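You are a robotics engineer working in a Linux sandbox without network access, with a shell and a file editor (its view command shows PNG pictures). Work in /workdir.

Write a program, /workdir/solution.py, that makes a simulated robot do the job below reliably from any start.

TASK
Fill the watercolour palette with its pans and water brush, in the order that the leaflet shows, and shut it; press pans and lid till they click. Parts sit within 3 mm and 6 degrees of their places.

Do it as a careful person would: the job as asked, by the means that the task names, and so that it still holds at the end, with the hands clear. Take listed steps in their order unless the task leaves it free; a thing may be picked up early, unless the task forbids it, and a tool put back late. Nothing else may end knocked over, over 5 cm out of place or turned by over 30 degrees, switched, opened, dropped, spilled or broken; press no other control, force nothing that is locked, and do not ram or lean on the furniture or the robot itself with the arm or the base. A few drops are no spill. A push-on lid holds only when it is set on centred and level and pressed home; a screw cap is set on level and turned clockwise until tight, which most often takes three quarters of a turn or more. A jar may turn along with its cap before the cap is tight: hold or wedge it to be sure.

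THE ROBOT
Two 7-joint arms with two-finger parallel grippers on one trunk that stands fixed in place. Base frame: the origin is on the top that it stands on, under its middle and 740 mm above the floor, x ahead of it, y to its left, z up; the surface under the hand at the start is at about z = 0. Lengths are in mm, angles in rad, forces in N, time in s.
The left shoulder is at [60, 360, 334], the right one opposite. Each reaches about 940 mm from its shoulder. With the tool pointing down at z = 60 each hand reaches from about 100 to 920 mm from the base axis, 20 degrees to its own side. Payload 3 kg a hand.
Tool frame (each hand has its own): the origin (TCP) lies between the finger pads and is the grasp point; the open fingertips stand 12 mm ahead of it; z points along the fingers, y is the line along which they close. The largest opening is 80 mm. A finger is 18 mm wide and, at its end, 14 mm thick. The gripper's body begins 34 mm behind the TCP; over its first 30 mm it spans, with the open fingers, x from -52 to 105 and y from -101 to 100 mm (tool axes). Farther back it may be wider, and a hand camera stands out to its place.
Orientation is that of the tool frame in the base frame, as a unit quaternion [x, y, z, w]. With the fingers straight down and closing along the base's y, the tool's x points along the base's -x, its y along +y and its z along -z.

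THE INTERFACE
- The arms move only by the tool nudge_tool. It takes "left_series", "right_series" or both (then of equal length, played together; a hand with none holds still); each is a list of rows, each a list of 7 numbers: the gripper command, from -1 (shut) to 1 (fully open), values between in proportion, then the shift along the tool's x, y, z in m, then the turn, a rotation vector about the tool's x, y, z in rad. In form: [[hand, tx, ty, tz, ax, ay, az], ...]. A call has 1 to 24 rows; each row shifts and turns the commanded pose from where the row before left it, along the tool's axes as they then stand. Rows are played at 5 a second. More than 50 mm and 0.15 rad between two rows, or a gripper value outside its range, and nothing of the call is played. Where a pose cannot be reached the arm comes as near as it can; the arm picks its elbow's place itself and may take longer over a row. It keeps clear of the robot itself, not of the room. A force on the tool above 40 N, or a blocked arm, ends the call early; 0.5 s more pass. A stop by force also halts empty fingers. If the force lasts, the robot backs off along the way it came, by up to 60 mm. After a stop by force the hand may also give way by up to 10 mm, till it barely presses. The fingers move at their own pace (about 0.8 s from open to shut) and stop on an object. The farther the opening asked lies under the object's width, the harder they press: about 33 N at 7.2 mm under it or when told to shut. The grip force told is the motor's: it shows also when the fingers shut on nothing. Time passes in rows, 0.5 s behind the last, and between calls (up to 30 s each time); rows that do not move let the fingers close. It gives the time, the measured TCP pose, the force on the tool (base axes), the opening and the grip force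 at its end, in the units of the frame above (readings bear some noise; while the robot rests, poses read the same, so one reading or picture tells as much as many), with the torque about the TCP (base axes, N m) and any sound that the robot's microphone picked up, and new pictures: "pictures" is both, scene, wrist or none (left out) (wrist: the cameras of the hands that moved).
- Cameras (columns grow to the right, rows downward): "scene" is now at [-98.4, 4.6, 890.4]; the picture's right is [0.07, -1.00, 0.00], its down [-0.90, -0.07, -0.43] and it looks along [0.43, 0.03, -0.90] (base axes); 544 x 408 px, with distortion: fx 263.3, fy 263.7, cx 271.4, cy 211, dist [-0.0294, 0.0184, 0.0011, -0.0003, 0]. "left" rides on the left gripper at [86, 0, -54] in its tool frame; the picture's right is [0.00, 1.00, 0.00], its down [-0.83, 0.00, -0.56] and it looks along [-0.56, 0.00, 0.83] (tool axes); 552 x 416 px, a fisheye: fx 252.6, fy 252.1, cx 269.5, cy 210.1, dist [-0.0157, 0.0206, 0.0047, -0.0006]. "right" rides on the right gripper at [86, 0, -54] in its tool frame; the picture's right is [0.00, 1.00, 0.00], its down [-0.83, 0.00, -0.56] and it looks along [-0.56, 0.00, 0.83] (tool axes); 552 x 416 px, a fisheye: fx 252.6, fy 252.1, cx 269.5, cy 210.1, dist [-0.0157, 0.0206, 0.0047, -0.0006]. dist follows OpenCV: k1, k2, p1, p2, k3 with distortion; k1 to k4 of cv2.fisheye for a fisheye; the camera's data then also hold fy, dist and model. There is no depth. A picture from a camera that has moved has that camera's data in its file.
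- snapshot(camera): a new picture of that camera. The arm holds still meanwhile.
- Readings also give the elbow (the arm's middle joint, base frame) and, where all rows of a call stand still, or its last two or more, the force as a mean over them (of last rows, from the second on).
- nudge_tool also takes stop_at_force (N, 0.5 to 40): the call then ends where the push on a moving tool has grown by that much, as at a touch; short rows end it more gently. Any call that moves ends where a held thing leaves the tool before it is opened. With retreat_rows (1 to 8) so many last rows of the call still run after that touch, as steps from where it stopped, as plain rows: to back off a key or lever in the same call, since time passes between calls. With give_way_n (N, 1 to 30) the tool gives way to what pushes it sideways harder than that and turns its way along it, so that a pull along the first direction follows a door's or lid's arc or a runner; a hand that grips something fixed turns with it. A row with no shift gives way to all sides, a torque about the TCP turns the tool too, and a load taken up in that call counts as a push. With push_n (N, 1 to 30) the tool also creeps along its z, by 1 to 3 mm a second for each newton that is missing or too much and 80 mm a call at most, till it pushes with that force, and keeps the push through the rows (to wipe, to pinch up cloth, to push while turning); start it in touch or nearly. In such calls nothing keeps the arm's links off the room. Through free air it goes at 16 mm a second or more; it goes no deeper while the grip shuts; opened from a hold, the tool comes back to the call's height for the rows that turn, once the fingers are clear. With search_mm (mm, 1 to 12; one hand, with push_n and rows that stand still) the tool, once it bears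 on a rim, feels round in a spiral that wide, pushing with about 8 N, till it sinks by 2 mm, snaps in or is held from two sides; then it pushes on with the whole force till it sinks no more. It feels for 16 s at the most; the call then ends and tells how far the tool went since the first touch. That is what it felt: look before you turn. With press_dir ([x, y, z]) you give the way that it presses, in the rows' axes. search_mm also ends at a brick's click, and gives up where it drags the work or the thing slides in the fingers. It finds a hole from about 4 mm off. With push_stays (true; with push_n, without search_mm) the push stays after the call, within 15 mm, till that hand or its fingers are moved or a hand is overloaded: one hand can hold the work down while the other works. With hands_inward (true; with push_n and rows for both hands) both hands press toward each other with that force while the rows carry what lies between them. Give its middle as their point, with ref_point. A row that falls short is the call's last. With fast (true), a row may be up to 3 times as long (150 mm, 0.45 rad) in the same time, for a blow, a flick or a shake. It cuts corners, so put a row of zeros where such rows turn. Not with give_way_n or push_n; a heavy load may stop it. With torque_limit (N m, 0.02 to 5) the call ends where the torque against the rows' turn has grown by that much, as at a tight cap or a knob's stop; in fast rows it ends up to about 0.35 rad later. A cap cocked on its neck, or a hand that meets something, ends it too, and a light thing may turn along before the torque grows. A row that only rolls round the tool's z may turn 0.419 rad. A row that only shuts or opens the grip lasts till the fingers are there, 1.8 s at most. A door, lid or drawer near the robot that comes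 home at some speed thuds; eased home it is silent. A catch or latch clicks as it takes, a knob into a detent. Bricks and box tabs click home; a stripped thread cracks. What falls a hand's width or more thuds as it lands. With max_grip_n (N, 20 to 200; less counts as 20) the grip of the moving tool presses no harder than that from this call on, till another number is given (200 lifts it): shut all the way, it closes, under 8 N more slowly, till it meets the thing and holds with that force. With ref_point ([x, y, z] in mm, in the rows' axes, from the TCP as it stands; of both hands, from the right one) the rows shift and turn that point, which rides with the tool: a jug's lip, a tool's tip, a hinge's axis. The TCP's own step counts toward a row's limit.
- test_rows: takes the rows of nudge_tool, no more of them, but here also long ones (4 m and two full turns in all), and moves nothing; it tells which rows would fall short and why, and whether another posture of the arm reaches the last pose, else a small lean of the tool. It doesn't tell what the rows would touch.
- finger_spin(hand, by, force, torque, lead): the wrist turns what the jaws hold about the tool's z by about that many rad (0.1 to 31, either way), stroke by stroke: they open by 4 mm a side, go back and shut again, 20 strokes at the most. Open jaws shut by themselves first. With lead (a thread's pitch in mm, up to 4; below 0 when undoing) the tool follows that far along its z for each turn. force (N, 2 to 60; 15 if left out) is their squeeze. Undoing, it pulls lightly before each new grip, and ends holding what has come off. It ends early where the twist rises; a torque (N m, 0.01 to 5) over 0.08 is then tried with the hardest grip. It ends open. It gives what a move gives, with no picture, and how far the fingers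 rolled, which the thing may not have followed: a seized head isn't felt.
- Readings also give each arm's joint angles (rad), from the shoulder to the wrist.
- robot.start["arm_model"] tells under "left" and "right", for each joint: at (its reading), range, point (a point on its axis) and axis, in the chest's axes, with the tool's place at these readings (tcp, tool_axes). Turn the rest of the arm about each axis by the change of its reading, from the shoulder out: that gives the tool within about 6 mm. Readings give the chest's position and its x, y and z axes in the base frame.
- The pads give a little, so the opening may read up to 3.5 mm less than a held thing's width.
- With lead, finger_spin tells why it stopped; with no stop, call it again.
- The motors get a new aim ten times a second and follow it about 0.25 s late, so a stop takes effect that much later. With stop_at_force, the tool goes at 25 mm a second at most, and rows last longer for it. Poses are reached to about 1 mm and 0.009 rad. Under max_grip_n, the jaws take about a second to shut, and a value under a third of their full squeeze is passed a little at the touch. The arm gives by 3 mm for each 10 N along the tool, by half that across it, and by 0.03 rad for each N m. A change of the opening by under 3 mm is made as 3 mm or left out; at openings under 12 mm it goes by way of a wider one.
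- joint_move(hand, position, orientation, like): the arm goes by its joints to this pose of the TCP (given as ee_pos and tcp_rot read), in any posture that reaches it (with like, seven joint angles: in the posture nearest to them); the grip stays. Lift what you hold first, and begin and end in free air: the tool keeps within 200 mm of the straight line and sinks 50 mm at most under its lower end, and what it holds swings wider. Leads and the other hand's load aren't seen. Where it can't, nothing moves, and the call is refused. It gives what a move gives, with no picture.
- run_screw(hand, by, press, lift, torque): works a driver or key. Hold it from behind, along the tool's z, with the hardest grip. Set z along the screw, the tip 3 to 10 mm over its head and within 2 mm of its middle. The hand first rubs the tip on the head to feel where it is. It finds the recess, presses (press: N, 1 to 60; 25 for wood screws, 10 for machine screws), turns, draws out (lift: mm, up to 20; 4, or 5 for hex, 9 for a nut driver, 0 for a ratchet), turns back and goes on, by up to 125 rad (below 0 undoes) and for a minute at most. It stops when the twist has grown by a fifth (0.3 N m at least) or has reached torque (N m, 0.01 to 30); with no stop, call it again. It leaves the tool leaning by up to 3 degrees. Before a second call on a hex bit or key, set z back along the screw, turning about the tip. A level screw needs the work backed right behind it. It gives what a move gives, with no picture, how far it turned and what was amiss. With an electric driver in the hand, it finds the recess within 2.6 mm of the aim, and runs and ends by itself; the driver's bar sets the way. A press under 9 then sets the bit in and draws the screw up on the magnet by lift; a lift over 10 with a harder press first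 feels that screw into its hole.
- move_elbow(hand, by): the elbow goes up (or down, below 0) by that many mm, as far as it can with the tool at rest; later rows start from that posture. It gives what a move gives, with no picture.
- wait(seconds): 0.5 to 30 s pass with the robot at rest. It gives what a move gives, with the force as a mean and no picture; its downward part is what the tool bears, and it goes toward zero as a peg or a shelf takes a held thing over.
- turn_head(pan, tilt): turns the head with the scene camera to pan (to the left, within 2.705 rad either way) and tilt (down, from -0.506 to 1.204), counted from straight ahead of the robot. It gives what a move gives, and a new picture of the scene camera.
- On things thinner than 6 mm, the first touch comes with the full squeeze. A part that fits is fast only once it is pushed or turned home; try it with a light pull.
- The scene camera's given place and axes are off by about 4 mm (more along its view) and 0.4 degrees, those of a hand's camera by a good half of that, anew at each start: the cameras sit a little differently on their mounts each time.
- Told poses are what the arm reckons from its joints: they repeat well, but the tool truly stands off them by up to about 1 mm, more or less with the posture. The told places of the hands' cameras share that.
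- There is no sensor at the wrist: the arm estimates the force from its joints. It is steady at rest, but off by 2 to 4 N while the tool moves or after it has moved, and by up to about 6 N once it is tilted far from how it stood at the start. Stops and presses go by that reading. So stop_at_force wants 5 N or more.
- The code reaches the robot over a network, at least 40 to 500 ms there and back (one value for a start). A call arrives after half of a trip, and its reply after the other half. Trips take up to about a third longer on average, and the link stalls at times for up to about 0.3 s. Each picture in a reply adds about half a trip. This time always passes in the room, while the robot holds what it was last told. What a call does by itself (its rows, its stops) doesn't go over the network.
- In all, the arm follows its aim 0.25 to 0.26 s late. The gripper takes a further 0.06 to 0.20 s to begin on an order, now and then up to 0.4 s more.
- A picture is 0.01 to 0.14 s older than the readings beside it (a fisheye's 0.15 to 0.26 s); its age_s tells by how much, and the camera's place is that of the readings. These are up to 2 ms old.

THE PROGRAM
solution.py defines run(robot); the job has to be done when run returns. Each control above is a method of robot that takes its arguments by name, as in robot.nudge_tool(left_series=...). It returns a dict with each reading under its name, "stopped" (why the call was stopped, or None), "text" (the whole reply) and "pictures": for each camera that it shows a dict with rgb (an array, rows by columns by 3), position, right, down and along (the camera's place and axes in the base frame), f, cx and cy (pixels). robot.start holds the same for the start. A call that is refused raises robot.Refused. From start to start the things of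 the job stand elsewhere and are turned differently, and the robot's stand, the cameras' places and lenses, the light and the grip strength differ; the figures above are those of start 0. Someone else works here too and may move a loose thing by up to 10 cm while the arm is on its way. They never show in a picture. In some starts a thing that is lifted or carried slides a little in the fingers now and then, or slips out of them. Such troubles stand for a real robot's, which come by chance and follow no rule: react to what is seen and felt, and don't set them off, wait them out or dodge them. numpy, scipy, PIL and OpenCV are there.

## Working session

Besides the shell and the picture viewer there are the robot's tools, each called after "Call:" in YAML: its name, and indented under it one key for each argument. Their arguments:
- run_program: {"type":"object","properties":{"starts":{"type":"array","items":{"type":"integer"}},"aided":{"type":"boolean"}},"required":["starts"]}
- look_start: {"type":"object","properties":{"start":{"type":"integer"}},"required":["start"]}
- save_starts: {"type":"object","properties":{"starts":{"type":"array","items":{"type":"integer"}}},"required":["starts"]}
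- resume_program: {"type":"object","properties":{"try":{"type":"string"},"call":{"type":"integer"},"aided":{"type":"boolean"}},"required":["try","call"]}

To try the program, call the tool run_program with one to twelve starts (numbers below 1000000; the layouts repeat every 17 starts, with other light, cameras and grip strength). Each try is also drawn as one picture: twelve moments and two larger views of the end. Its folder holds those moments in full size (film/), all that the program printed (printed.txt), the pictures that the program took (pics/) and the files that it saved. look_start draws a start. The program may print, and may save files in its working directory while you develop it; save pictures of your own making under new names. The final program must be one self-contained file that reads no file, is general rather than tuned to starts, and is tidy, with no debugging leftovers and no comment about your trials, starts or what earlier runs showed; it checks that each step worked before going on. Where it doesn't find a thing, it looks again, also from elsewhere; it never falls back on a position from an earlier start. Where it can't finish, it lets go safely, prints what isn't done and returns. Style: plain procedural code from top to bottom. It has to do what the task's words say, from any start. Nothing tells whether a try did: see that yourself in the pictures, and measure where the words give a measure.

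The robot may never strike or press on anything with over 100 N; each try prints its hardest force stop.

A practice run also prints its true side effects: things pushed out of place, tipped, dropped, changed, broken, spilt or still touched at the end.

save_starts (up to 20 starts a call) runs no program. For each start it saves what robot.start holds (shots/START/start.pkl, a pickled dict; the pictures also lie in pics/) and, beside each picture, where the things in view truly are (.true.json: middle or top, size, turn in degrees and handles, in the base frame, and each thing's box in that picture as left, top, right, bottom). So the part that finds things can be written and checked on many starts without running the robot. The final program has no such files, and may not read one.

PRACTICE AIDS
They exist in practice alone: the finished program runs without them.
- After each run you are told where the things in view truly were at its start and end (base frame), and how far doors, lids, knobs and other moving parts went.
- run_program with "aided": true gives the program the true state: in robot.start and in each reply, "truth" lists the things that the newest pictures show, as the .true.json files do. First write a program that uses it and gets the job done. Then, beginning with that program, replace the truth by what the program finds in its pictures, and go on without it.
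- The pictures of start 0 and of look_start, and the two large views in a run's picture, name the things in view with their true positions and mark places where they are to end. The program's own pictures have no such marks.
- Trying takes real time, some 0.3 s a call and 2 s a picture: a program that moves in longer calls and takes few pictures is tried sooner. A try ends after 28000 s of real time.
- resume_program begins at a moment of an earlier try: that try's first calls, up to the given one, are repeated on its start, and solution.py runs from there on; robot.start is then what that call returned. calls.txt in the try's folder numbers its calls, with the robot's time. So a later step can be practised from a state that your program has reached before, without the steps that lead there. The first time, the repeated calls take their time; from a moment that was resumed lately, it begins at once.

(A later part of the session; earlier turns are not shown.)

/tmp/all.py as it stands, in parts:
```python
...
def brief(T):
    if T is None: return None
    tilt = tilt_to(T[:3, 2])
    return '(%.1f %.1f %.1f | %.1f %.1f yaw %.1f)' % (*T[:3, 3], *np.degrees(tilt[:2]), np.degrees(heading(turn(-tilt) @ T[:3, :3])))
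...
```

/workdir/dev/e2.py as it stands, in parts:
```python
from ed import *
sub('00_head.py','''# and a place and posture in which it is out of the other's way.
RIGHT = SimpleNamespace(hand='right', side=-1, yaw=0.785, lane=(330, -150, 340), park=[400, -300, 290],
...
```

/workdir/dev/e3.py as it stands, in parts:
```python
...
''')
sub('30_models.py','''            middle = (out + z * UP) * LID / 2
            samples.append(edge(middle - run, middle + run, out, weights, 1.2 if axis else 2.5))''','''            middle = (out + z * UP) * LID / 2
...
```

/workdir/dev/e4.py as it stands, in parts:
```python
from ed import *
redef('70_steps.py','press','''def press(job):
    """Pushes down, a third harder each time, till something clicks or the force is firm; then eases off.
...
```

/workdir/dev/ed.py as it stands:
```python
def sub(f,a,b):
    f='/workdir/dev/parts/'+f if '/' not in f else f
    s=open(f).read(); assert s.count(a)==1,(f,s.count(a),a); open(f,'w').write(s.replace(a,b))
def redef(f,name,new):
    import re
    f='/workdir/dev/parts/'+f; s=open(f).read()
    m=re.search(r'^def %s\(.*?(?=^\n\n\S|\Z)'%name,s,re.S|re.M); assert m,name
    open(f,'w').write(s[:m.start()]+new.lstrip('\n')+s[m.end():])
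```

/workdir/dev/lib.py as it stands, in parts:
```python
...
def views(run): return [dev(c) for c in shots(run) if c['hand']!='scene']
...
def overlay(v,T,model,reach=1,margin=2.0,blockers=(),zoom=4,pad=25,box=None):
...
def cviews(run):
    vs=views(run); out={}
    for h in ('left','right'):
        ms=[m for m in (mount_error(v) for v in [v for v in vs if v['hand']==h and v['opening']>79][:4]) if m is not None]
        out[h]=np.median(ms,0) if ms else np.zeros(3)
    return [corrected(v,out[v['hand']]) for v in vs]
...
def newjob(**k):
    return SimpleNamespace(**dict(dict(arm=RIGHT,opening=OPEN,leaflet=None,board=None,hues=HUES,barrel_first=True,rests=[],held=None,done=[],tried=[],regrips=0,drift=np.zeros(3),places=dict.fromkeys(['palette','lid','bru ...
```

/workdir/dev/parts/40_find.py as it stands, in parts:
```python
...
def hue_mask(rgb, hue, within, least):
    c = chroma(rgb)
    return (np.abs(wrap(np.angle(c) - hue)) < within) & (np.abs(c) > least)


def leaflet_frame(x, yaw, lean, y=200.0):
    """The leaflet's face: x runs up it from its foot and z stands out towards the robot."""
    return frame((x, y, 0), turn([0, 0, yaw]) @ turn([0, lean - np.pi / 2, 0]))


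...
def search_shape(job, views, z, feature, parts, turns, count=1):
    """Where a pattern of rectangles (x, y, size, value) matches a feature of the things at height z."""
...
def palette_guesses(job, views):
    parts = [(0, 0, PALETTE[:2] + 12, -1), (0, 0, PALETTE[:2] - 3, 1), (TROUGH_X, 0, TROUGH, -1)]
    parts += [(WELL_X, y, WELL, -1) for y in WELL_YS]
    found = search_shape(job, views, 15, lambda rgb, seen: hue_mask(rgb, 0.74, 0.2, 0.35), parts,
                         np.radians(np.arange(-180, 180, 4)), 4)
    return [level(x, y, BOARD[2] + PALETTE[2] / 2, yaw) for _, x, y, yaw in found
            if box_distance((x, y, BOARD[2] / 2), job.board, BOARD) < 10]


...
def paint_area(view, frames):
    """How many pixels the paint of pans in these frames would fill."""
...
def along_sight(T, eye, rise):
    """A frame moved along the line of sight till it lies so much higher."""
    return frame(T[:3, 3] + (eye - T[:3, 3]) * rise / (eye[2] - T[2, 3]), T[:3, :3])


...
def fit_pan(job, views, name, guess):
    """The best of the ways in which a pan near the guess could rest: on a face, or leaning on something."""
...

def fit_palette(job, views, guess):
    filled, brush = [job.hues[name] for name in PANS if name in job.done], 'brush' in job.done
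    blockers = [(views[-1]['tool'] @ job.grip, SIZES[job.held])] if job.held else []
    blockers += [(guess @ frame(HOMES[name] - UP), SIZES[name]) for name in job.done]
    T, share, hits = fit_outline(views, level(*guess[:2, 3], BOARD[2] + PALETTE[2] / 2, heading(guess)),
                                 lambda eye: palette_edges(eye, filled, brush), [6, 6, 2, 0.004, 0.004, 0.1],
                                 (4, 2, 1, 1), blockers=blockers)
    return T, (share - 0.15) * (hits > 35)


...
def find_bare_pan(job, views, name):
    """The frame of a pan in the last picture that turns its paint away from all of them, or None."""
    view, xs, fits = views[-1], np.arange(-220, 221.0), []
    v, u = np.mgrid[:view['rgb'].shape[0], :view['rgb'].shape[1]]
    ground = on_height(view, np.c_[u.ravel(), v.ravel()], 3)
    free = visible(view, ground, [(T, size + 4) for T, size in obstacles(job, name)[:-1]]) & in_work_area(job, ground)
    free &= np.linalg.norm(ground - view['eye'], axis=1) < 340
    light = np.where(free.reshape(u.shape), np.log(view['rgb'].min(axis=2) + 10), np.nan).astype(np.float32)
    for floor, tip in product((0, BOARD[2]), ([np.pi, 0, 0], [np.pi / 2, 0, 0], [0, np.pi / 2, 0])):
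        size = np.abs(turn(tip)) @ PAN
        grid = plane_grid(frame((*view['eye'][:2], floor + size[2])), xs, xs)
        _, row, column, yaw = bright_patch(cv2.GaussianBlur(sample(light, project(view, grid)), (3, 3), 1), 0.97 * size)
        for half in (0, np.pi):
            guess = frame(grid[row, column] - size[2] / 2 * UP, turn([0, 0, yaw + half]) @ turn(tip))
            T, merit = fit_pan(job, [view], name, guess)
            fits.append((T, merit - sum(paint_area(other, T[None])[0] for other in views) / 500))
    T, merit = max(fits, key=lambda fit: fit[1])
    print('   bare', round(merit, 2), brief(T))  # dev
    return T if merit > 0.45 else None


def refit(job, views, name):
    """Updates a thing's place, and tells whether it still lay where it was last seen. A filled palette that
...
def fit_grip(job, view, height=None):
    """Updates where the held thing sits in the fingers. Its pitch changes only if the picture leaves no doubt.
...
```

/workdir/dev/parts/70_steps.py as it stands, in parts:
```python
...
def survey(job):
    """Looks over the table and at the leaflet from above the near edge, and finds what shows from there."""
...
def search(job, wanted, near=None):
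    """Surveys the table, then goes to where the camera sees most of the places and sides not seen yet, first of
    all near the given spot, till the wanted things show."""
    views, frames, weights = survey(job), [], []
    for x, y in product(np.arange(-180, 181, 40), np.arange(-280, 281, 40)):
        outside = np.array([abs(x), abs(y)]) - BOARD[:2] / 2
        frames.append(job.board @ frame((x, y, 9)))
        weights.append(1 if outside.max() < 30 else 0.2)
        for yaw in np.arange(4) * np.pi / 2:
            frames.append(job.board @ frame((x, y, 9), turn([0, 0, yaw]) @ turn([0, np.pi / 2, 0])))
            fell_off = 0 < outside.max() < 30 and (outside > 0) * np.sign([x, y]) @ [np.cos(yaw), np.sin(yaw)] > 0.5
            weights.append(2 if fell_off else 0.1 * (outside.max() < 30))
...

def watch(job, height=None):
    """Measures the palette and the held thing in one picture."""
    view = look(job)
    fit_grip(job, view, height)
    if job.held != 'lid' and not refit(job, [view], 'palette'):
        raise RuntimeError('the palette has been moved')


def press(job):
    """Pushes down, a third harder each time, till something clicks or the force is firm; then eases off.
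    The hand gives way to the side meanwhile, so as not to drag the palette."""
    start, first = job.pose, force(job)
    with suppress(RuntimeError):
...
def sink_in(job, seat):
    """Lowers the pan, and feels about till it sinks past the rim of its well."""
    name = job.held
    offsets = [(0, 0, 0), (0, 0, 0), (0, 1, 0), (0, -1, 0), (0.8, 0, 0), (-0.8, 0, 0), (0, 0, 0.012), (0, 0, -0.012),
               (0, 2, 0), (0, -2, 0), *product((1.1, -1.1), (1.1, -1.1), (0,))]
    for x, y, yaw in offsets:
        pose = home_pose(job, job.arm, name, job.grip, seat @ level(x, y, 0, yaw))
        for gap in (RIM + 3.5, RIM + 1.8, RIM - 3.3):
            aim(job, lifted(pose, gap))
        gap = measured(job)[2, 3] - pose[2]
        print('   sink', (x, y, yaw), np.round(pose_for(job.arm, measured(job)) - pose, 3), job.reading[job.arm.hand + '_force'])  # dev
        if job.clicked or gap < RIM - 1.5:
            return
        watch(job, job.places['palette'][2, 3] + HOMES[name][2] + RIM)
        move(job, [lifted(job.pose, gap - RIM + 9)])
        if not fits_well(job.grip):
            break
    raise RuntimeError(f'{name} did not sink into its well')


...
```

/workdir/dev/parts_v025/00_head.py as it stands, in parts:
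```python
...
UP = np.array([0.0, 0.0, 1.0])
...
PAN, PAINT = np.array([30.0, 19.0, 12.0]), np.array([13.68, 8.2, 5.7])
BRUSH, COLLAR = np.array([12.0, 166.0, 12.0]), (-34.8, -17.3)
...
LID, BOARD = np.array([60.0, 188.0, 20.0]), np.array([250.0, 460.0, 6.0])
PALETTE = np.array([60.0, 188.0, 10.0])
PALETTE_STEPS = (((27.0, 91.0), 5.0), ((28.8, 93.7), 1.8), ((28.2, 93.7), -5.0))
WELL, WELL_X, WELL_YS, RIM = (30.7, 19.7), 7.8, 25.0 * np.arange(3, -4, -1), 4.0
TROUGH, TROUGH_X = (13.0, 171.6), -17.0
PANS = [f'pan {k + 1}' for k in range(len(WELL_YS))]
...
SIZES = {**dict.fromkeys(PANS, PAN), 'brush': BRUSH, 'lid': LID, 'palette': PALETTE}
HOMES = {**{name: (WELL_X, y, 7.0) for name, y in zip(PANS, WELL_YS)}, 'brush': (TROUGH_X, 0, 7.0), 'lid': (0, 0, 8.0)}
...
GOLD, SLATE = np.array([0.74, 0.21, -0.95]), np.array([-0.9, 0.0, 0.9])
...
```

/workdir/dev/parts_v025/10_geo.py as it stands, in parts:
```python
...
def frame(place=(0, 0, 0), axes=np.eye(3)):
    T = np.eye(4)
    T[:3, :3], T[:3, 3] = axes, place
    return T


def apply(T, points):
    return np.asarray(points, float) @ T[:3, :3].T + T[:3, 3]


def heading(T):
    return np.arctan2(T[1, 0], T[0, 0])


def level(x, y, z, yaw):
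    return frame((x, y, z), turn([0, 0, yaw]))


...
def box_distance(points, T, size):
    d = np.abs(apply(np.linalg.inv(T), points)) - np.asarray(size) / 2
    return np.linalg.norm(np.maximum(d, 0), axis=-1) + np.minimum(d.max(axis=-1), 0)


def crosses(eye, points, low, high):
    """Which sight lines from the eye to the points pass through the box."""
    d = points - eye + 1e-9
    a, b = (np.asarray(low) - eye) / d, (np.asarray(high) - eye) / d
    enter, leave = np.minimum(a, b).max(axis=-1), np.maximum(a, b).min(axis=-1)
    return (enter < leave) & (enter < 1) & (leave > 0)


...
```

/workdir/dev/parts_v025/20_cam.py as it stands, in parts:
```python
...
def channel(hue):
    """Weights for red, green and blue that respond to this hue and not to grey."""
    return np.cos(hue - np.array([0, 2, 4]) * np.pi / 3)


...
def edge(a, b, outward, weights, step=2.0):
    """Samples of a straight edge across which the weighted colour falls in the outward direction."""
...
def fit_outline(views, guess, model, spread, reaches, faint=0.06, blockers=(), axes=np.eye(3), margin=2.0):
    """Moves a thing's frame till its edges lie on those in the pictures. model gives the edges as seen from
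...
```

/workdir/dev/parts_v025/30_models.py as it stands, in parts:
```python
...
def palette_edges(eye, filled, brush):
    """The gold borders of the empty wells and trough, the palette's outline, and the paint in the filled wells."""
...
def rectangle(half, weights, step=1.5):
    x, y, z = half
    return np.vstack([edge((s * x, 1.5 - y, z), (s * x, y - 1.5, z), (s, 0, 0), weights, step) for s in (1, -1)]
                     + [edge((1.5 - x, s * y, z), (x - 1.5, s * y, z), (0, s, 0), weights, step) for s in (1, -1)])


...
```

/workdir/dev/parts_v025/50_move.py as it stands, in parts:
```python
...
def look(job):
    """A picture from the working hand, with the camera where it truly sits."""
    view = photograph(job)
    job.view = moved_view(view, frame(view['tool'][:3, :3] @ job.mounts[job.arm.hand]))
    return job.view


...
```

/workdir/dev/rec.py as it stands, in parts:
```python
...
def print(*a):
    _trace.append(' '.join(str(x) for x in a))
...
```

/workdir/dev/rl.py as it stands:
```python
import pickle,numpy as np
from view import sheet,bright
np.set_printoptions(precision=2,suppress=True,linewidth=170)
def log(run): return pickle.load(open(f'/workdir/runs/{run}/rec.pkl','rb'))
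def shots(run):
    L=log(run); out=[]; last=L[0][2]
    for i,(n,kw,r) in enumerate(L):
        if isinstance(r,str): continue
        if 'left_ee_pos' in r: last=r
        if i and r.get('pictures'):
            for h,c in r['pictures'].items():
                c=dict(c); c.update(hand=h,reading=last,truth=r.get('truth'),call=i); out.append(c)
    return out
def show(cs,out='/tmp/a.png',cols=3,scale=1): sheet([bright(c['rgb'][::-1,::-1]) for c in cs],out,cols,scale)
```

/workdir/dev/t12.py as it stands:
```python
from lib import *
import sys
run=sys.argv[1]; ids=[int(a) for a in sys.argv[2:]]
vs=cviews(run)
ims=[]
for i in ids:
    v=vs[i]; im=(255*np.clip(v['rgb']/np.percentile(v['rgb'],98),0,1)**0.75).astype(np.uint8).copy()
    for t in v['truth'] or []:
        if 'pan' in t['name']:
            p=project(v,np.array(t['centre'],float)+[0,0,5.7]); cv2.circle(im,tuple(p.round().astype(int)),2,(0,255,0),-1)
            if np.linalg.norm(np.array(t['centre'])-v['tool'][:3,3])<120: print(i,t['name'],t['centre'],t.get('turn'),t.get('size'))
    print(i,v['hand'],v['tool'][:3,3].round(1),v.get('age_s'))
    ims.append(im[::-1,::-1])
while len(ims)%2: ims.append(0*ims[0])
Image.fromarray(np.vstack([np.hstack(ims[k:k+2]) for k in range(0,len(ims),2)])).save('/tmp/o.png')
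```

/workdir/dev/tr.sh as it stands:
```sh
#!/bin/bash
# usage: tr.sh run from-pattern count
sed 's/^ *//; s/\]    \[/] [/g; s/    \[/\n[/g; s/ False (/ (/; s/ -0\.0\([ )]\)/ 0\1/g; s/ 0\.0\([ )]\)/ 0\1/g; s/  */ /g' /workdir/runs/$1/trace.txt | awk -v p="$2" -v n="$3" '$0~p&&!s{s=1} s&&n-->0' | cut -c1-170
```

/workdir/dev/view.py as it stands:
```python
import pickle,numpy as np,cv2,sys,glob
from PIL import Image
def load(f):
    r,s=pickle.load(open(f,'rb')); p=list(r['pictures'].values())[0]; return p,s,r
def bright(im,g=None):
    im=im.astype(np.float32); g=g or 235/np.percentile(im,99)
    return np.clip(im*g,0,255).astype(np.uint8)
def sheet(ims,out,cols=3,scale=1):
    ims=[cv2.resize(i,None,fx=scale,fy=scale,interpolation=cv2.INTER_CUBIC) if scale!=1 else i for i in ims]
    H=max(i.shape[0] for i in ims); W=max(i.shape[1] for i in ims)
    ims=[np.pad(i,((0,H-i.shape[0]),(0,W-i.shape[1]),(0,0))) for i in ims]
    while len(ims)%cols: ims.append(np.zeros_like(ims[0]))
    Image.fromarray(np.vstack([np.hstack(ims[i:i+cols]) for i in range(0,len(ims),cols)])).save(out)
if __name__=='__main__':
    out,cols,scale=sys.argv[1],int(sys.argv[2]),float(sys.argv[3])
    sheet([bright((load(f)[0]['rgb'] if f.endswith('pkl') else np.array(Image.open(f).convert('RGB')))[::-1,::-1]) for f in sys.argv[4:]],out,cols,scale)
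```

```bash
cd /workdir/dev && ./tr.sh 026_start14 'mount' 16; echo ...; ./tr.sh 026_start14 'DONE pan 6' 50; cat > t28.py <<'E'
import sys; from rl import *
L=log(sys.argv[1]); last={}
for i,(n,kw,r) in enumerate(L):
    if isinstance(r,str): continue
    for t in r.get('truth') or []:
        if sys.argv[2] in t['name']:
            k=t['name']; c=tuple(t['centre'])
            if last.get(k)!=c: print(i,n,k,c,t.get('turn')); last[k]=c
E
python t28.py 026_start14 brush; python t28.py 021_start14 brush
```

```text
mount right [-0.33572458 1.69241016 -5.90919153] 0 0
[pic 1 call 11] [pic 2 call 15] [pic 3 call 19] [pic 4 call 23]
leaflet 4 (538.2 200.0 0 | 1.8 -71.4 yaw 1.4) [ 50. 24. 0. -28. -92. -145. 119.] True
refit palette 0 True (258.3 389.6 10.8 | 0 0.3 yaw 0)
refit lid 0 True (357.7 389.3 15.3 | 0.2 -0.2 yaw 0.1)
refit brush 0 True (445.8 398.5 11.7 | 0 0 yaw -0.1)
refit pan 1 0 True (398.0 218.4 12.0 | 0 0 yaw 17.1)
refit pan 2 0 True (323.1 527.4 12.0 | 0 0 yaw -84.4)
refit pan 3 0 True (394.8 552.1 12.0 | 0 0 yaw 28.3)
refit pan 4 0 True (225.2 591.5 12.0 | 0 0 yaw -69.2)
refit pan 5 0 True (308.1 171.5 11.9 | 0 0 yaw 115.5)
refit pan 6 0 True (251.2 256.5 11.9 | 0 0 yaw -132.2)
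refit pan 7 0 True (474.3 375.3 9.3 | 0.5 15.4 yaw 28.6)
[pic 5 call 29]
mount left [ 2.31273999 3.01937667 -6.11677059] 0 0
plan pan 1 left 2.55 [398.61 216.47 26.02 0.63 0.19 -1.27] 45 [266.16 466.62 31.68 -0.66 0. 1.57] [pic 6 call 36] refit pan 1 1.0 (399.0 218.9 12.1 | 0 -0.0 yaw 17.0)
...
DONE pan 6 375.3
plan pan 7 right 5.74 [475.23 374.35 20.77 0.31 -0.32 3.62] 34 None
[pic 57 call 360] refit pan 7 0.93 (477.2 376.4 6.0 | 0 0 yaw 28.5)
plan pan 7 left 5.22 [477.24 376.36 19.52 -0. 0. 0.5 ] 28 None
[pic 58 call 369] refit pan 7 0.88 (475.6 376.6 9.2 | 2.2 14.7 yaw 28.7)
plan pan 7 left 5.66 [476.03 375.97 18.49 0.06 0.13 0.15] 43 None
[pic 59 call 374] refit pan 7 0.92 (475.4 376.6 10.1 | 1.6 15.2 yaw 28.7)
refit pan 7 0.9 (475.5 376.6 9.6 | 2.2 15.3 yaw 28.5)
[pic 60 call 377] refit pan 7 0.87 (475.0 376.4 11.1 | 1.8 15.4 yaw 28.5)
refit pan 7 0.85 (475.0 376.4 10.9 | 1.9 15.5 yaw 28.3)
held pan 7 17.9 (-2.0 0.7 9.3 | 59.3 162.0 yaw -20.2)
down pan 7 [340.29 229.13 22.29 0. 0.13 -3.14] [pic 61 call 389] refit pan 7 1.0 (334.4 228.4 12.0 | 0 -0.0 yaw -179.1)
plan pan 7 right 1.94 [334.41 230.37 24.93 -0.26 -0. 1.59] 45 [268.01 315.82 31.16 -0.26 -0. 1.57] [pic 62 call 399] refit pan 7 1.0 (334.8 228.1 12.0 | 0 0 yaw 179.7)
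[pic 63 call 402] refit pan 7 1.0 (334.8 228.2 12.0 | 0 -0.0 yaw 179.9)
held pan 7 29.0 True (0.0 -2.0 12.1 | -165.0 0 yaw -90.0)
[pic 64 call 407] grip pan 7 1.0 40 (0.0 0.2 0 | 0 -0.0 yaw 0)
[pic 65 call 411] grip pan 7 1.0 40 (-0.0 0.1 0 | 0 0 yaw 0)
refit palette 0.73 (260.3 389.0 11.3 | 0.1 0 yaw 0)
[pic 66 call 414] grip pan 7 1.0 40 (0.0 0 0 | 0 -0.0 yaw 0)
refit palette 0.64 (260.2 389.5 10.8 | 0.1 0 yaw 0)
sink (0, 0, 0) [ 0.138 0.066 1.697 0.002 -0.001 -0.005] [-1.0, -4.1, 5.5] press [268.7, 316.5, 31.8] [-1.9 -4.4 7.3] False
press [268.7, 316.6, 31.8] [-2.1 -5.7 9.4] False
press [268.8, 316.7, 31.8] [-2.4 -6.8 11.5] False
press [268.8, 316.8, 31.7] [-1.6 -7. 14.9] False
press [268.8, 316.9, 31.5] [-2.2 -9.3 18.8] False
press [268.6, 316.6, 30.6] [-4.3 -9.1 22.9] True
[pic 67 call 431] refit palette 0.69 (260.6 389.8 11.2 | 0 0 yaw 0)
refit pan 7 1.0 (268.4 314.7 18.7 | 0 -0.0 yaw 179.9)
sits pan 7 (-0.0 -0.1 0.4 | 0 -0.0 yaw 179.9)
DONE pan 7 479.4
brush: there is no way to take brush; looking again
[pic 68 call 440] [pic 69 call 444] refit palette 0.69 (259.1 389.5 11.2 | -0.1 0.1 yaw 0.1)
refit lid 0.93 (358.0 389.7 15.4 | 0.2 -0.1 yaw 0.1)
refit brush 0 True (434.9 390.1 24.2 | 1.0 0 yaw 0.6)
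plan brush right 2.92 [435.58 331.9 33.66 0.28 0. 1.58] 30 [246.67 331.84 44.61 0.27 0.29 1.53] [pic 70 call 450] refit brush 0.89 (435.7 390.4 23.6 | 0 0.0 yaw 0)
[pic 71 call 453] refit brush 0.9 (435.6 391.0 23.2 | -0.1 0 yaw 0)
held brush 10.6 True (-0.0 -57.9 10.9 | -165.0 0 yaw 90.0)
[pic 72 call 458] grip brush 0.9 95 (-0.1 3.8 0 | 1.6 0 yaw 0.2)
[pic 73 call 462] grip brush 0.79 82 (-0.1 1.0 -0.3 | 0 0 yaw 0.3)
refit palette 0.74 (260.6 391.3 10.4 | 0 0 yaw 0)
[pic 74 call 465] grip brush 0.75 80 (0.0 0.2 -0.1 | 0 0.0 yaw 0.1)
refit palette 0.59 (260.4 391.1 9.9 | 0.1 0.1 yaw 0)
[pic 75 call 468] grip brush 0.71 75 (0.1 -0.6 0.3 | 0.2 0 yaw -0.6)
refit palette 0.55 (261.0 392.1 9.6 | 0.1 0.1 yaw 0)
[pic 76 call 475] refit palette 0.79 (261.0 389.7 11.0 | 0 0.3 yaw 0.1)
refit brush 0.85 (244.7 387.4 17.6 | -0.1 0 yaw 0.1)
sits brush (0.7 -2.3 -0.6 | -0.1 -0.3 yaw 0)
DONE brush 533.5
plan lid right 2.75 [357.89 417.71 28.41 0.26 -0. 1.57] 80 [261.08 417.68 31.96 0.26 0.01 1.57] [pic 77 call 482] refit palette 0.85 (260.5 390.0 10.3 | -0.1 0 yaw 0)
[pic 78 call 486] refit lid 0.98 (359.7 389.6 15.2 | -0.1 0 yaw -0.1)
0 start water brush (436.0, 390.0, 24.0) None
421 nudge_tool water brush (436.0, 391.0, 24.0) None
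456 nudge_tool water brush (435.0, 391.0, 47.0) None
460 nudge_tool water brush (243.0, 386.0, 48.0) None
461 wait water brush (243.0, 386.0, 49.0) None
463 nudge_tool water brush (244.0, 386.0, 45.0) None
466 nudge_tool water brush (244.0, 385.0, 34.0) None
469 nudge_tool water brush (245.0, 387.0, 31.0) None
470 nudge_tool water brush (245.0, 388.0, 18.0) None
509 nudge_tool water brush (245.0, 389.0, 18.0) None
510 nudge_tool water brush (245.0, 390.0, 18.0) None
511 nudge_tool water brush (245.0, 391.0, 18.0) None
512 nudge_tool water brush (243.0, 391.0, 18.0) None
519 nudge_tool water brush (243.0, 391.0, 19.0) None
520 nudge_tool water brush (242.0, 391.0, 18.0) None
0 start water brush (436.0, 390.0, 24.0) None
382 nudge_tool water brush (436.0, 391.0, 24.0) None
414 nudge_tool water brush (436.0, 390.0, 50.0) None
418 nudge_tool water brush (244.0, 395.0, 51.0) None
421 nudge_tool water brush (244.0, 394.0, 47.0) None
422 wait water brush (243.0, 393.0, 46.0) None
424 nudge_tool water brush (243.0, 393.0, 36.0) None
427 nudge_tool water brush (244.0, 395.0, 34.0) None
428 nudge_tool water brush (243.0, 392.0, 18.0) None
470 nudge_tool water brush (243.0, 393.0, 18.0) None
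```

```bash
cd /workdir/dev && python - <<'E'
from ed import *
redef('40_find.py','brush_guesses','''
def brush_guesses(job, views):
    """Where the barrel's colour shows: at the height of the rests and, once these are known, of the board and lid."""
    barrel = BRUSH[1] / 2 - COLLAR[1]
    return [level(x, y, z, yaw + half) @ frame((0, -COLLAR[1] - barrel / 2, 0))
            for z in ((12, 24, 31) if job.rests else (24,))
            for _, x, y, yaw in search_shape(job, views, z + 1, lambda rgb, seen: hue_mask(rgb, -3.0, 0.3, 0.3),
                                             [(0, 0, (30, barrel + 20), -1), (0, 0, (12, barrel), 1)],
                                             np.radians(np.arange(-90, 90, 3)))
            for half in (0, np.pi)]
''')
E
cat > t29.py <<'E'
from lib import *
import sys
vs=cviews('026_start5')
job=newjob(done=list(PANS),held='brush')
ims=[]
for i in (71,78,79,80):
    v=vs[i]; b=[t for t in v['truth'] if 'brush' in t['name']][0]
    job.grip=np.linalg.inv(v['tool'])@level(*b['centre'],0)
    guess=level(260,392.5,11,0)
    filled=[job.hues[n] for n in PANS]
    blockers=[(v['tool']@job.grip,BRUSH)]+[(guess@frame(HOMES[n]-UP),SIZES[n]) for n in job.done]
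    for g in (guess,level(260.5,393.5,11.5,0),level(259.5,394,10.5,0)):
        T,share,hits=fit_outline([v],g,lambda eye:palette_edges(eye,filled,False),[6,6,2,0.004,0.004,0.1],(4,2,1,1),blockers=blockers)
        print(i,brief(T),share,hits)
    ims.append(overlay(v,T,lambda eye:palette_edges(eye,filled,False),blockers=blockers,zoom=2,pad=2000))
Image.fromarray(np.hstack(ims[:2])).resize((1600,603)).save('/tmp/o.png')
E
python t29.py; grep -A3 'DONE pan 6' ../runs/026_start5/trace.txt | head -0; ./tr.sh 026_start5 'press .*True' 400 | grep -B3 'DONE pan 7'
```

```text
71 (259.7 392.5 11.0 | -0.0 0.0 yaw 0.1) 0.8888888888888888 8
71 (259.5 393.5 11.4 | -0.0 0.0 yaw 0.1) 0.875 7
71 (259.9 394.0 10.5 | -0.0 -0.0 yaw 0.1) 1.0 5
78 (260.0 392.5 11.0 | -0.1 0.1 yaw 0.0) 0.9598214285714286 215
78 (260.0 392.5 11.1 | -0.1 0.1 yaw 0.0) 0.9553571428571429 214
78 (259.9 394.0 10.7 | -0.0 -0.0 yaw 0.0) 1.0 75
79 (260.2 392.5 11.0 | -0.0 0.1 yaw 0.1) 0.8212927756653993 216
79 (260.1 392.5 11.0 | -0.0 0.1 yaw 0.1) 0.8212927756653993 216
79 (260.1 394.0 10.1 | 0.0 0.0 yaw 0.1) 0.9733333333333334 73
80 (260.3 392.7 11.1 | 0.1 0.1 yaw 0.1) 0.9351351351351351 173
80 (260.3 392.7 11.1 | 0.0 0.1 yaw 0.1) 0.9301075268817204 173
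80 (260.2 394.0 10.4 | -0.0 0.0 yaw 0.2) 0.9838709677419355 61
[pic 67 call 440] refit palette 0.68 (259.9 392.7 11.6 | -0.1 0 yaw 0.1)
refit pan 7 0.9 (267.7 317.8 19.0 | 0 -0.0 yaw 0.4)
sits pan 7 (-0.1 0.1 0.4 | 0 0.0 yaw 0.2)
DONE pan 7 503.1
```

View /tmp/o.png

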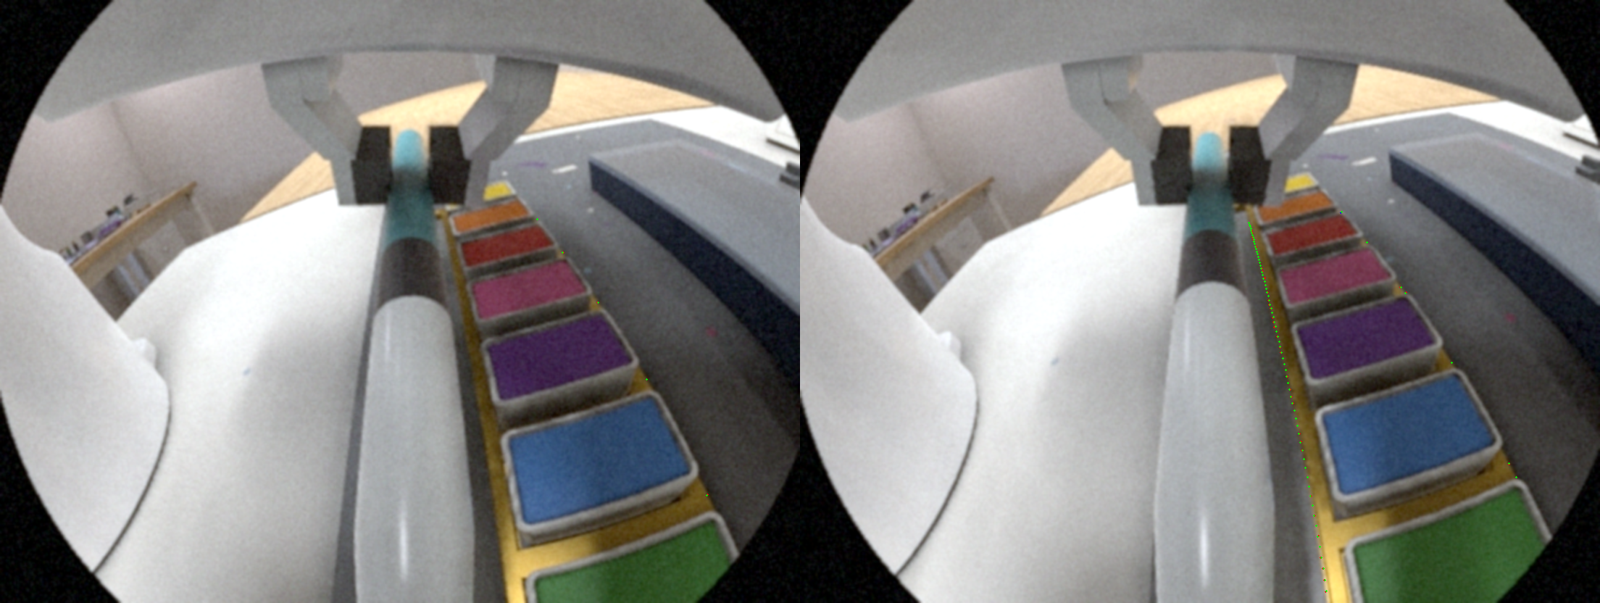

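```bash
cd /workdir/dev && python - <<'E'
from ed import *
redef('30_models.py','palette_edges','''
def palette_edges(eye, done, hues):
    """The gold borders of the empty wells and trough, the palette's outline, and the paint in the filled wells,
    as far as the things in the palette do not hide them."""
    filled = [name for name in done if name in PANS]
    pockets = [(WELL_X, y, WELL) for y in WELL_YS[len(filled):]] + [(TROUGH_X, 0, TROUGH)] * ('brush' not in done)
    samples = [rectangle(PAINT, channel(hues[name]), 2.5) + np.r_[HOMES[name], np.zeros(9)] for name in filled]
    for axis, sign in product((0, 1), (1, -1)):
        out, run = sign * np.eye(3)[axis], np.eye(3)[1 - axis]
        for x, y, size in pockets:
            middle = np.array([x, y, PALETTE[2] / 2]) - out * size[axis] / 2
            if (eye - middle) @ out > 0.1 * eye[2]:
                middle[2] -= 3.4
            half = run * (size[1 - axis] / 2 - 1.5)
            samples.append(edge(middle - half, middle + half, out, GOLD))
        middle = max((out * half[axis] + UP * z for half, z in PALETTE_STEPS),
                     key=lambda p: (p - eye) @ out / (eye[2] - p[2]))
        half = run * (PALETTE[1 - axis] / 2 - 7)
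        samples.append(edge(middle - half, middle + half, out, GOLD, 3.0))
    samples = np.vstack(samples)
    for name in done:
        half = SIZES[name] / 2 + [0.5, 0.5, -0.5]
        samples = samples[~crosses(eye, samples[:, :3], HOMES[name] - half, HOMES[name] + half)]
    return samples
''')
redef('40_find.py','fit_palette','''
def fit_palette(job, views, guess):
    blockers = [(views[-1]['tool'] @ job.grip, SIZES[job.held])] if job.held else []
    T, share, hits = fit_outline(views, level(*guess[:2, 3], PALETTE_Z, heading(guess)),
                                 lambda eye: palette_edges(eye, job.done, job.hues), [6, 6, 2, 0.004, 0.004, 0.1],
                                 (4, 2, 1, 1), blockers=blockers)
    return T, (share - 0.15) * (hits > 35)
''')
sub('40_find.py',"level(x, y, BOARD[2] + PALETTE[2] / 2, yaw) for _","level(x, y, PALETTE_Z, yaw) for _")
sub('00_head.py',"PALETTE = np.array([60.0, 188.0, 10.0])","PALETTE, PALETTE_Z = np.array([60.0, 188.0, 10.0]), 11.0")
redef('70_steps.py','watch','''
def watch(job, height=None):
    """Measures the palette and the held thing in one picture. Like the thing, its home is taken to lie on its
    line of sight at the height that is known, so that the camera's errors cancel."""
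    view, home = look(job), frame(HOMES[job.held])
    fit_grip(job, view, height)
    if job.held != 'lid':
        if not refit(job, [view], 'palette'):
            raise RuntimeError('the palette has been moved')
        seen = job.places['palette'] @ home
        job.places['palette'] = along_sight(seen, view['eye'], PALETTE_Z + home[2, 3] - seen[2, 3]) @ np.linalg.inv(home)
''')
sub('70_steps.py',"watch(job, job.places['palette'][2, 3] + HOMES[name][2] + RIM)","watch(job, PALETTE_Z + HOMES[name][2] + RIM)")
sub('70_steps.py',"gap < RIM - 1.5","gap < RIM - 1.1")
E
cat > t29.py <<'E'
from lib import *
import sys
vs=cviews('026_start5')
job=newjob(done=list(PANS),held='brush')
for i in (71,78,79,80):
    v=vs[i]; b=[t for t in v['truth'] if 'brush' in t['name']][0]
    job.grip=np.linalg.inv(v['tool'])@level(*b['centre'],0)
    guess=level(260,392.5,11,0)
    for g in (guess,level(260.5,393.5,11.5,0),level(259.5,394,10.5,0)):
        T,m=fit_palette(job,[v],g); print(i,brief(T),round(m,2))
E
python t29.py; ./tr.sh 026_start6 'DONE pan 6' 75
```

```text
71 (260.4 392.5 10.8 | 0.0 0.1 yaw 0.1) 0.82
71 (260.4 392.6 10.8 | 0.1 0.1 yaw 0.1) 0.81
71 (260.4 392.6 10.8 | 0.1 0.1 yaw 0.1) 0.81
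78 (260.0 392.5 11.0 | -0.1 0.1 yaw 0.0) 0.81
78 (260.0 392.5 11.0 | -0.1 0.1 yaw 0.0) 0.81
78 (260.0 392.5 11.0 | -0.1 0.1 yaw 0.0) 0.81
79 (260.2 392.5 11.0 | -0.0 0.1 yaw 0.1) 0.68
79 (260.2 392.5 11.0 | 0.0 0.1 yaw 0.1) 0.67
79 (260.2 392.5 11.0 | -0.0 0.1 yaw 0.1) 0.67
80 (260.3 392.7 11.1 | 0.1 0.1 yaw 0.1) 0.79
80 (260.2 392.7 11.1 | 0.1 0.1 yaw 0.2) 0.8
80 (260.3 392.7 11.1 | 0.1 0.1 yaw 0.2) 0.79
DONE pan 6 394.3
plan pan 7 right 5.34 [199.66 376.59 20.03 0.03 0.39 3.07] 45 None
[pic 54 call 338] refit pan 7 0 False None
[pic 55 call 346] [pic 56 call 350] [pic 57 call 354] refit palette 0.57 (258.6 193.1 10.9 | 0.2 0 yaw -0.2)
refit lid 0.77 (358.2 191.2 14.6 | 0.1 -0.2 yaw -0.4)
refit brush 0.72 (434.8 190.8 23.7 | 0.2 0 yaw 0.2)
refit pan 7 0 False None
lookout right [197.9 190.8 128.1 0. -0. 0. ] 123.2 True
[pic 58 call 358] refit pan 7 0 False None
bare 0.53 (198.1 376.8 9.5 | 8.2 89.6 yaw 84.7)
plan pan 7 right 5.84 [200.08 376.65 20.03 0.04 0.39 3.05] 45 None
[pic 59 call 364] refit pan 7 0 False None
[pic 60 call 372] [pic 61 call 376] [pic 62 call 380] refit palette 0.5 (258.7 193.1 10.8 | 0.3 0 yaw 0)
refit lid 0.68 (358.3 191.1 14.3 | 0.2 -0.1 yaw 0)
refit brush 0.64 (434.7 190.7 23.5 | 0.1 0 yaw -0.1)
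refit pan 7 0 False None
lookout right [197.9 190.8 128.1 0. -0. 0. ] 121.5 True
[pic 63 call 384] refit pan 7 0 False None
bare 0.56 (197.8 377.0 9.5 | 7.2 89.7 yaw 85.4)
plan pan 7 right 6.34 [199.77 376.85 20.03 0.03 0.39 3.06] 45 None
[pic 64 call 390] refit pan 7 0 False None
[pic 65 call 398] [pic 66 call 402] [pic 67 call 406] refit palette 0.58 (258.7 193.2 10.8 | 0.3 0.1 yaw -0.1)
refit lid 0.72 (358.2 191.3 14.4 | 0.2 -0.1 yaw -0.1)
refit brush 0.7 (434.7 190.9 23.6 | 0.1 0 yaw 0)
refit pan 7 0 False None
lookout right [197.9 190.8 128.1 0. -0. 0. ] 120.1 True
[pic 68 call 410] refit pan 7 0 False None
bare 0.56 (198.0 377.0 9.5 | 6.8 89.7 yaw 85.7)
plan pan 7 right 6.53 [199.84 376.14 23.03 0.16 0.36 2.72] 47 None
[pic 69 call 416] refit pan 7 0 False None
[pic 70 call 424] [pic 71 call 428] [pic 72 call 432] refit palette 0.53 (258.7 193.1 10.7 | 0.3 0.1 yaw 0)
refit lid 0.79 (358.3 191.3 14.5 | 0.2 -0.2 yaw -0.2)
refit brush 0.73 (434.9 191.0 23.6 | 0.1 0 yaw 0.1)
refit pan 7 0 False None
lookout right [197.9 190.8 128.1 0. -0. 0. ] 136.8 True
[pic 73 call 436] refit pan 7 0 False None
bare 0.54 (198.0 376.7 9.5 | 7.5 89.7 yaw 85.2)
plan pan 7 right 6.84 [200. 376.55 20.03 0.03 0.39 3.06] 45 None
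[pic 74 call 442] refit pan 7 0 False None
[pic 75 call 450] [pic 76 call 454] [pic 77 call 458] refit palette 0.57 (258.6 193.3 11.1 | 0.2 0 yaw -0.1)
refit lid 0.73 (357.9 191.3 14.8 | 0.2 -0.2 yaw -0.3)
refit brush 0.67 (434.5 191.0 23.8 | 0.1 0 yaw 0.1)
refit pan 7 0 False None
lookout right [197.9 190.8 128.1 0. -0. 0. ] 123.8 True
[pic 78 call 462] refit pan 7 0 False None
bare 0.54 (197.8 376.8 9.5 | 7.7 89.7 yaw 85.1)
plan pan 7 right 7.03 [199.59 375.97 23.03 0.17 0.36 2.71] 47 None
[pic 79 call 468] refit pan 7 0 False None
[pic 80 call 476] [pic 81 call 480] [pic 82 call 484] refit palette 0.59 (258.6 193.2 11.1 | 0.2 0 yaw 0)
refit lid 0.73 (358.1 191.3 14.6 | 0.2 -0.1 yaw -0.2)
refit brush 0.68 (434.6 190.9 23.8 | 0.1 0 yaw -0.3)
refit pan 7 0 False None
lookout right [197.9 190.8 128.1 0. -0. 0. ] 137.3 True
[pic 83 call 488] refit pan 7 0 False None
bare 0.54 (197.6 376.8 9.5 | 7.9 89.7 yaw 84.9)
plan pan 7 left 6.54 [199.62 376.6 22.94 0.08 0.91 -0.09] 45 None
[pic 84 call 496] refit pan 7 0.52 (198.3 376.8 9.5 | 8.2 89.6 yaw 84.8)
[pic 85 call 499] refit pan 7 0.51 (198.6 376.7 9.6 | 8.2 89.6 yaw 84.8)
held pan 7 29.2 (-0.0 13.5 1.6 | 142.5 0 yaw -90.0)
down pan 7 [337.54 42.6 22.79 -0.26 0. -1.58] [pic 86 call 511] refit pan 7 0 False None
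[pic 87 call 519] [pic 88 call 523] [pic 89 call 527] refit palette 0.65 (258.8 193.2 10.8 | 0.3 0 yaw -0.1)
refit lid 0.72 (357.9 191.2 14.9 | 0.2 -0.2 yaw -0.4)
refit brush 0.72 (434.5 191.1 23.8 | 0.2 0 yaw -0.1)
refit pan 7 0 False None
lookout right [377.4 -34.6 127.5 0. -0. 1.6] 89.2 True
[pic 90 call 531] refit pan 7 0 False None
bare 0.57 (337.8 30.4 12.0 | 175.7 38.8 yaw 23.6)
plan pan 7 right 12.38 [339.84 30.4 22.5 -0.01 0.39 3.16] 34 None
[pic 91 call 536] refit pan 7 0.57 (339.7 31.8 11.9 | 9.7 179.7 yaw 173.0)
[pic 92 call 539] refit pan 7 0.47 (339.5 31.7 11.9 | 31.8 177.1 yaw 158.3)
held pan 7 18.0 (2.1 0 -10.5 | 0 -22.3 yaw 0)
down pan 7 [267.91 30.93 27.87 -0. -0.92 3.14] [pic 93 call 550] refit pan 7 0.14 False None
[pic 94 call 558] [pic 95 call 562] [pic 96 call 566] refit palette 0.56 (258.5 193.1 10.9 | 0.2 0 yaw 0)
refit lid 0.75 (358.0 191.2 14.9 | 0.2 -0.2 yaw -0.2)
refit brush 0.7 (434.5 190.8 23.8 | 0.2 0 yaw 0.2)
```

```bash
cd /workdir/dev && python t12.py 026_start6 54 58 84 85; python - <<'E'
from rl import *
L=log('026_start6')
print([t for t in L[0][2]['truth'] if 'pan' in t['name'] and t['centre'][0]<200])
E
```

```text
54 watercolour pan [199.0, 376.0, 10.0] None [19.0, 30.0, 12.0]
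54 right [225.9 373.7  76.5] 0.228
58 right [200. 191. 127.] 0.212
84 watercolour pan [269.0, 267.0, 18.0] None [19.0, 30.0, 12.0]
84 watercolour pan [199.0, 376.0, 10.0] None [19.0, 30.0, 12.0]
84 left [251.8 371.7  63.8] 0.177
85 watercolour pan [269.0, 267.0, 18.0] None [19.0, 30.0, 12.0]
85 watercolour pan [199.0, 376.0, 10.0] None [19.0, 30.0, 12.0]
85 left [220.8 374.8  38.1] 0.157
[{'name': 'watercolour pan', 'centre': [199.0, 376.0, 10.0], 'size': [19.0, 30.0, 12.0], 'yaw': 174.0, 'tilt': 90, 'foot_top_z': [0.0, 19.0]}]
```

View /tmp/o.png

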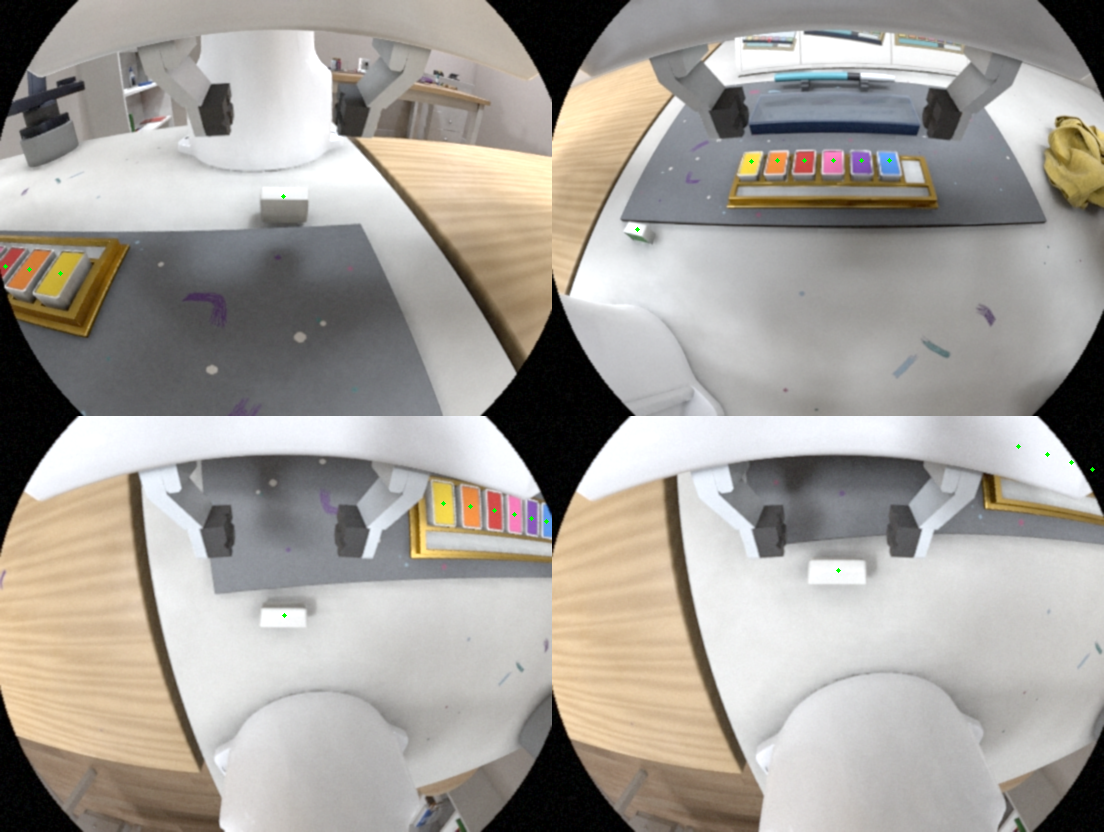

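```bash
cd /workdir/dev && python - <<'E'
from ed import *
sub('70_steps.py',"views, frames, weights = survey(job), [], []","views, frames, weights = job.views + survey(job), [], []")
sub('40_find.py','''    """The frame of a pan in the last picture that turns its paint away from all of them, or None."""''',
'''    """The frame of a pan in the last picture that turns its paint away from all of them, or None. Where either
    way round would do, the paint is taken to face away from the board, as when a pan has tipped off it."""''')
sub('40_find.py','''            fits.append((T, merit - sum(paint_area(other, T[None])[0] for other in views) / 500))''',
'''            inward = box_distance(apply(T, UP), job.board, BOARD) < box_distance(T[:3, 3], job.board, BOARD) - 0.5
            fits.append((T, merit - 0.06 * (inward and T[2, 2] > -0.5)
                         - sum(paint_area(other, T[None])[0] for other in views) / 500))''')
E
cat > t30.py <<'E'
from lib import *
vs=cviews('026_start6')
job=newjob(done=list(PANS[:6]),board=level(340,190,3,0),leaflet=leaflet_frame(540,0,0.33))
job.places={'palette':level(260,191,11,0),'lid':level(360,190,16,0),'brush':level(436,190,24,0),'pan 7':None}
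for ids in ([55,56,57,58],[54,55,56,57,58],[59,60,61,62,63]):
    T=find_bare_pan(job,[vs[i] for i in ids],'pan 7')
    for k in (54,59,69):
        F,m=fit_pan(job,[vs[k]],'pan 7',T); print('    close',k,brief(F),round(m,2),paint_area(vs[k],T[None]))
E
python t30.py
```

```text
   bare 0.47 (198.1 376.8 9.5 | 8.2 89.6 yaw 84.7)
    close 54 (198.1 376.8 9.5 | 8.2 89.6 yaw 84.7) 0.0 [1033.6]
    close 59 (198.1 376.8 9.5 | 8.2 89.6 yaw 84.7) 0.0 [981.08]
    close 69 (198.1 376.8 9.5 | 8.2 89.6 yaw 84.7) 0.0 [940.79]
   bare 0.36 (198.0 376.6 9.5 | -9.5 -89.5 yaw -96.1)Traceback (most recent call last):
  File "/workdir/dev/t30.py", line 8, in <module>
    F,m=fit_pan(job,[vs[k]],'pan 7',T); print('    close',k,brief(F),round(m,2),paint_area(vs[k],T[None]))
        ~~~~~~~^^^^^^^^^^^^^^^^^^^^^^^
  File "/tmp/all.py", line 604, in fit_pan
    hue, axis = job.hues[name], np.abs(guess[2, :3]).argmax()
                                       ~~~~~^^^^^^^
TypeError: 'NoneType' object is not subscriptable
```

```bash
cd /workdir/dev && python - <<'E'
from ed import *
sub('40_find.py','''            fits.append((T, merit - 0.06 * (inward and T[2, 2] > -0.5)
                         - sum(paint_area(other, T[None])[0] for other in views) / 500))''',
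'''            unseen = sum(max(0, paint_area(other, T[None])[0] - 150) for other in views)
            fits.append((T, merit - 0.06 * (inward and T[2, 2] > -0.5) - unseen / 500))''')
E
python t30.py
```

```text
   bare 0.54 (198.0 376.6 9.5 | -9.5 -89.5 yaw -96.1)
    close 54 (200.6 375.5 9.5 | -10.9 -89.3 yaw -97.0) 0.27 [-0.]
    close 59 (200.6 375.7 9.5 | -10.3 -89.4 yaw -96.6) 0.27 [-0.]
    close 69 (200.2 376.7 9.5 | -10.6 -89.4 yaw -96.8) 0.29 [-0.]
   bare 0.54 (198.0 376.6 9.5 | -9.5 -89.5 yaw -96.1)
    close 54 (200.6 375.5 9.5 | -10.9 -89.3 yaw -97.0) 0.27 [-0.]
    close 59 (200.6 375.7 9.5 | -10.3 -89.4 yaw -96.6) 0.27 [-0.]
    close 69 (200.2 376.7 9.5 | -10.6 -89.4 yaw -96.8) 0.29 [-0.]
   bare 0.54 (197.8 376.8 9.5 | -9.2 -89.5 yaw -95.9)
    close 54 (200.6 375.5 9.5 | -10.9 -89.3 yaw -97.0) 0.28 [-0.]
    close 59 (200.6 375.7 9.5 | -10.3 -89.4 yaw -96.6) 0.27 [-0.]
    close 69 (200.2 376.7 9.5 | -10.5 -89.4 yaw -96.7) 0.28 [-0.]
```

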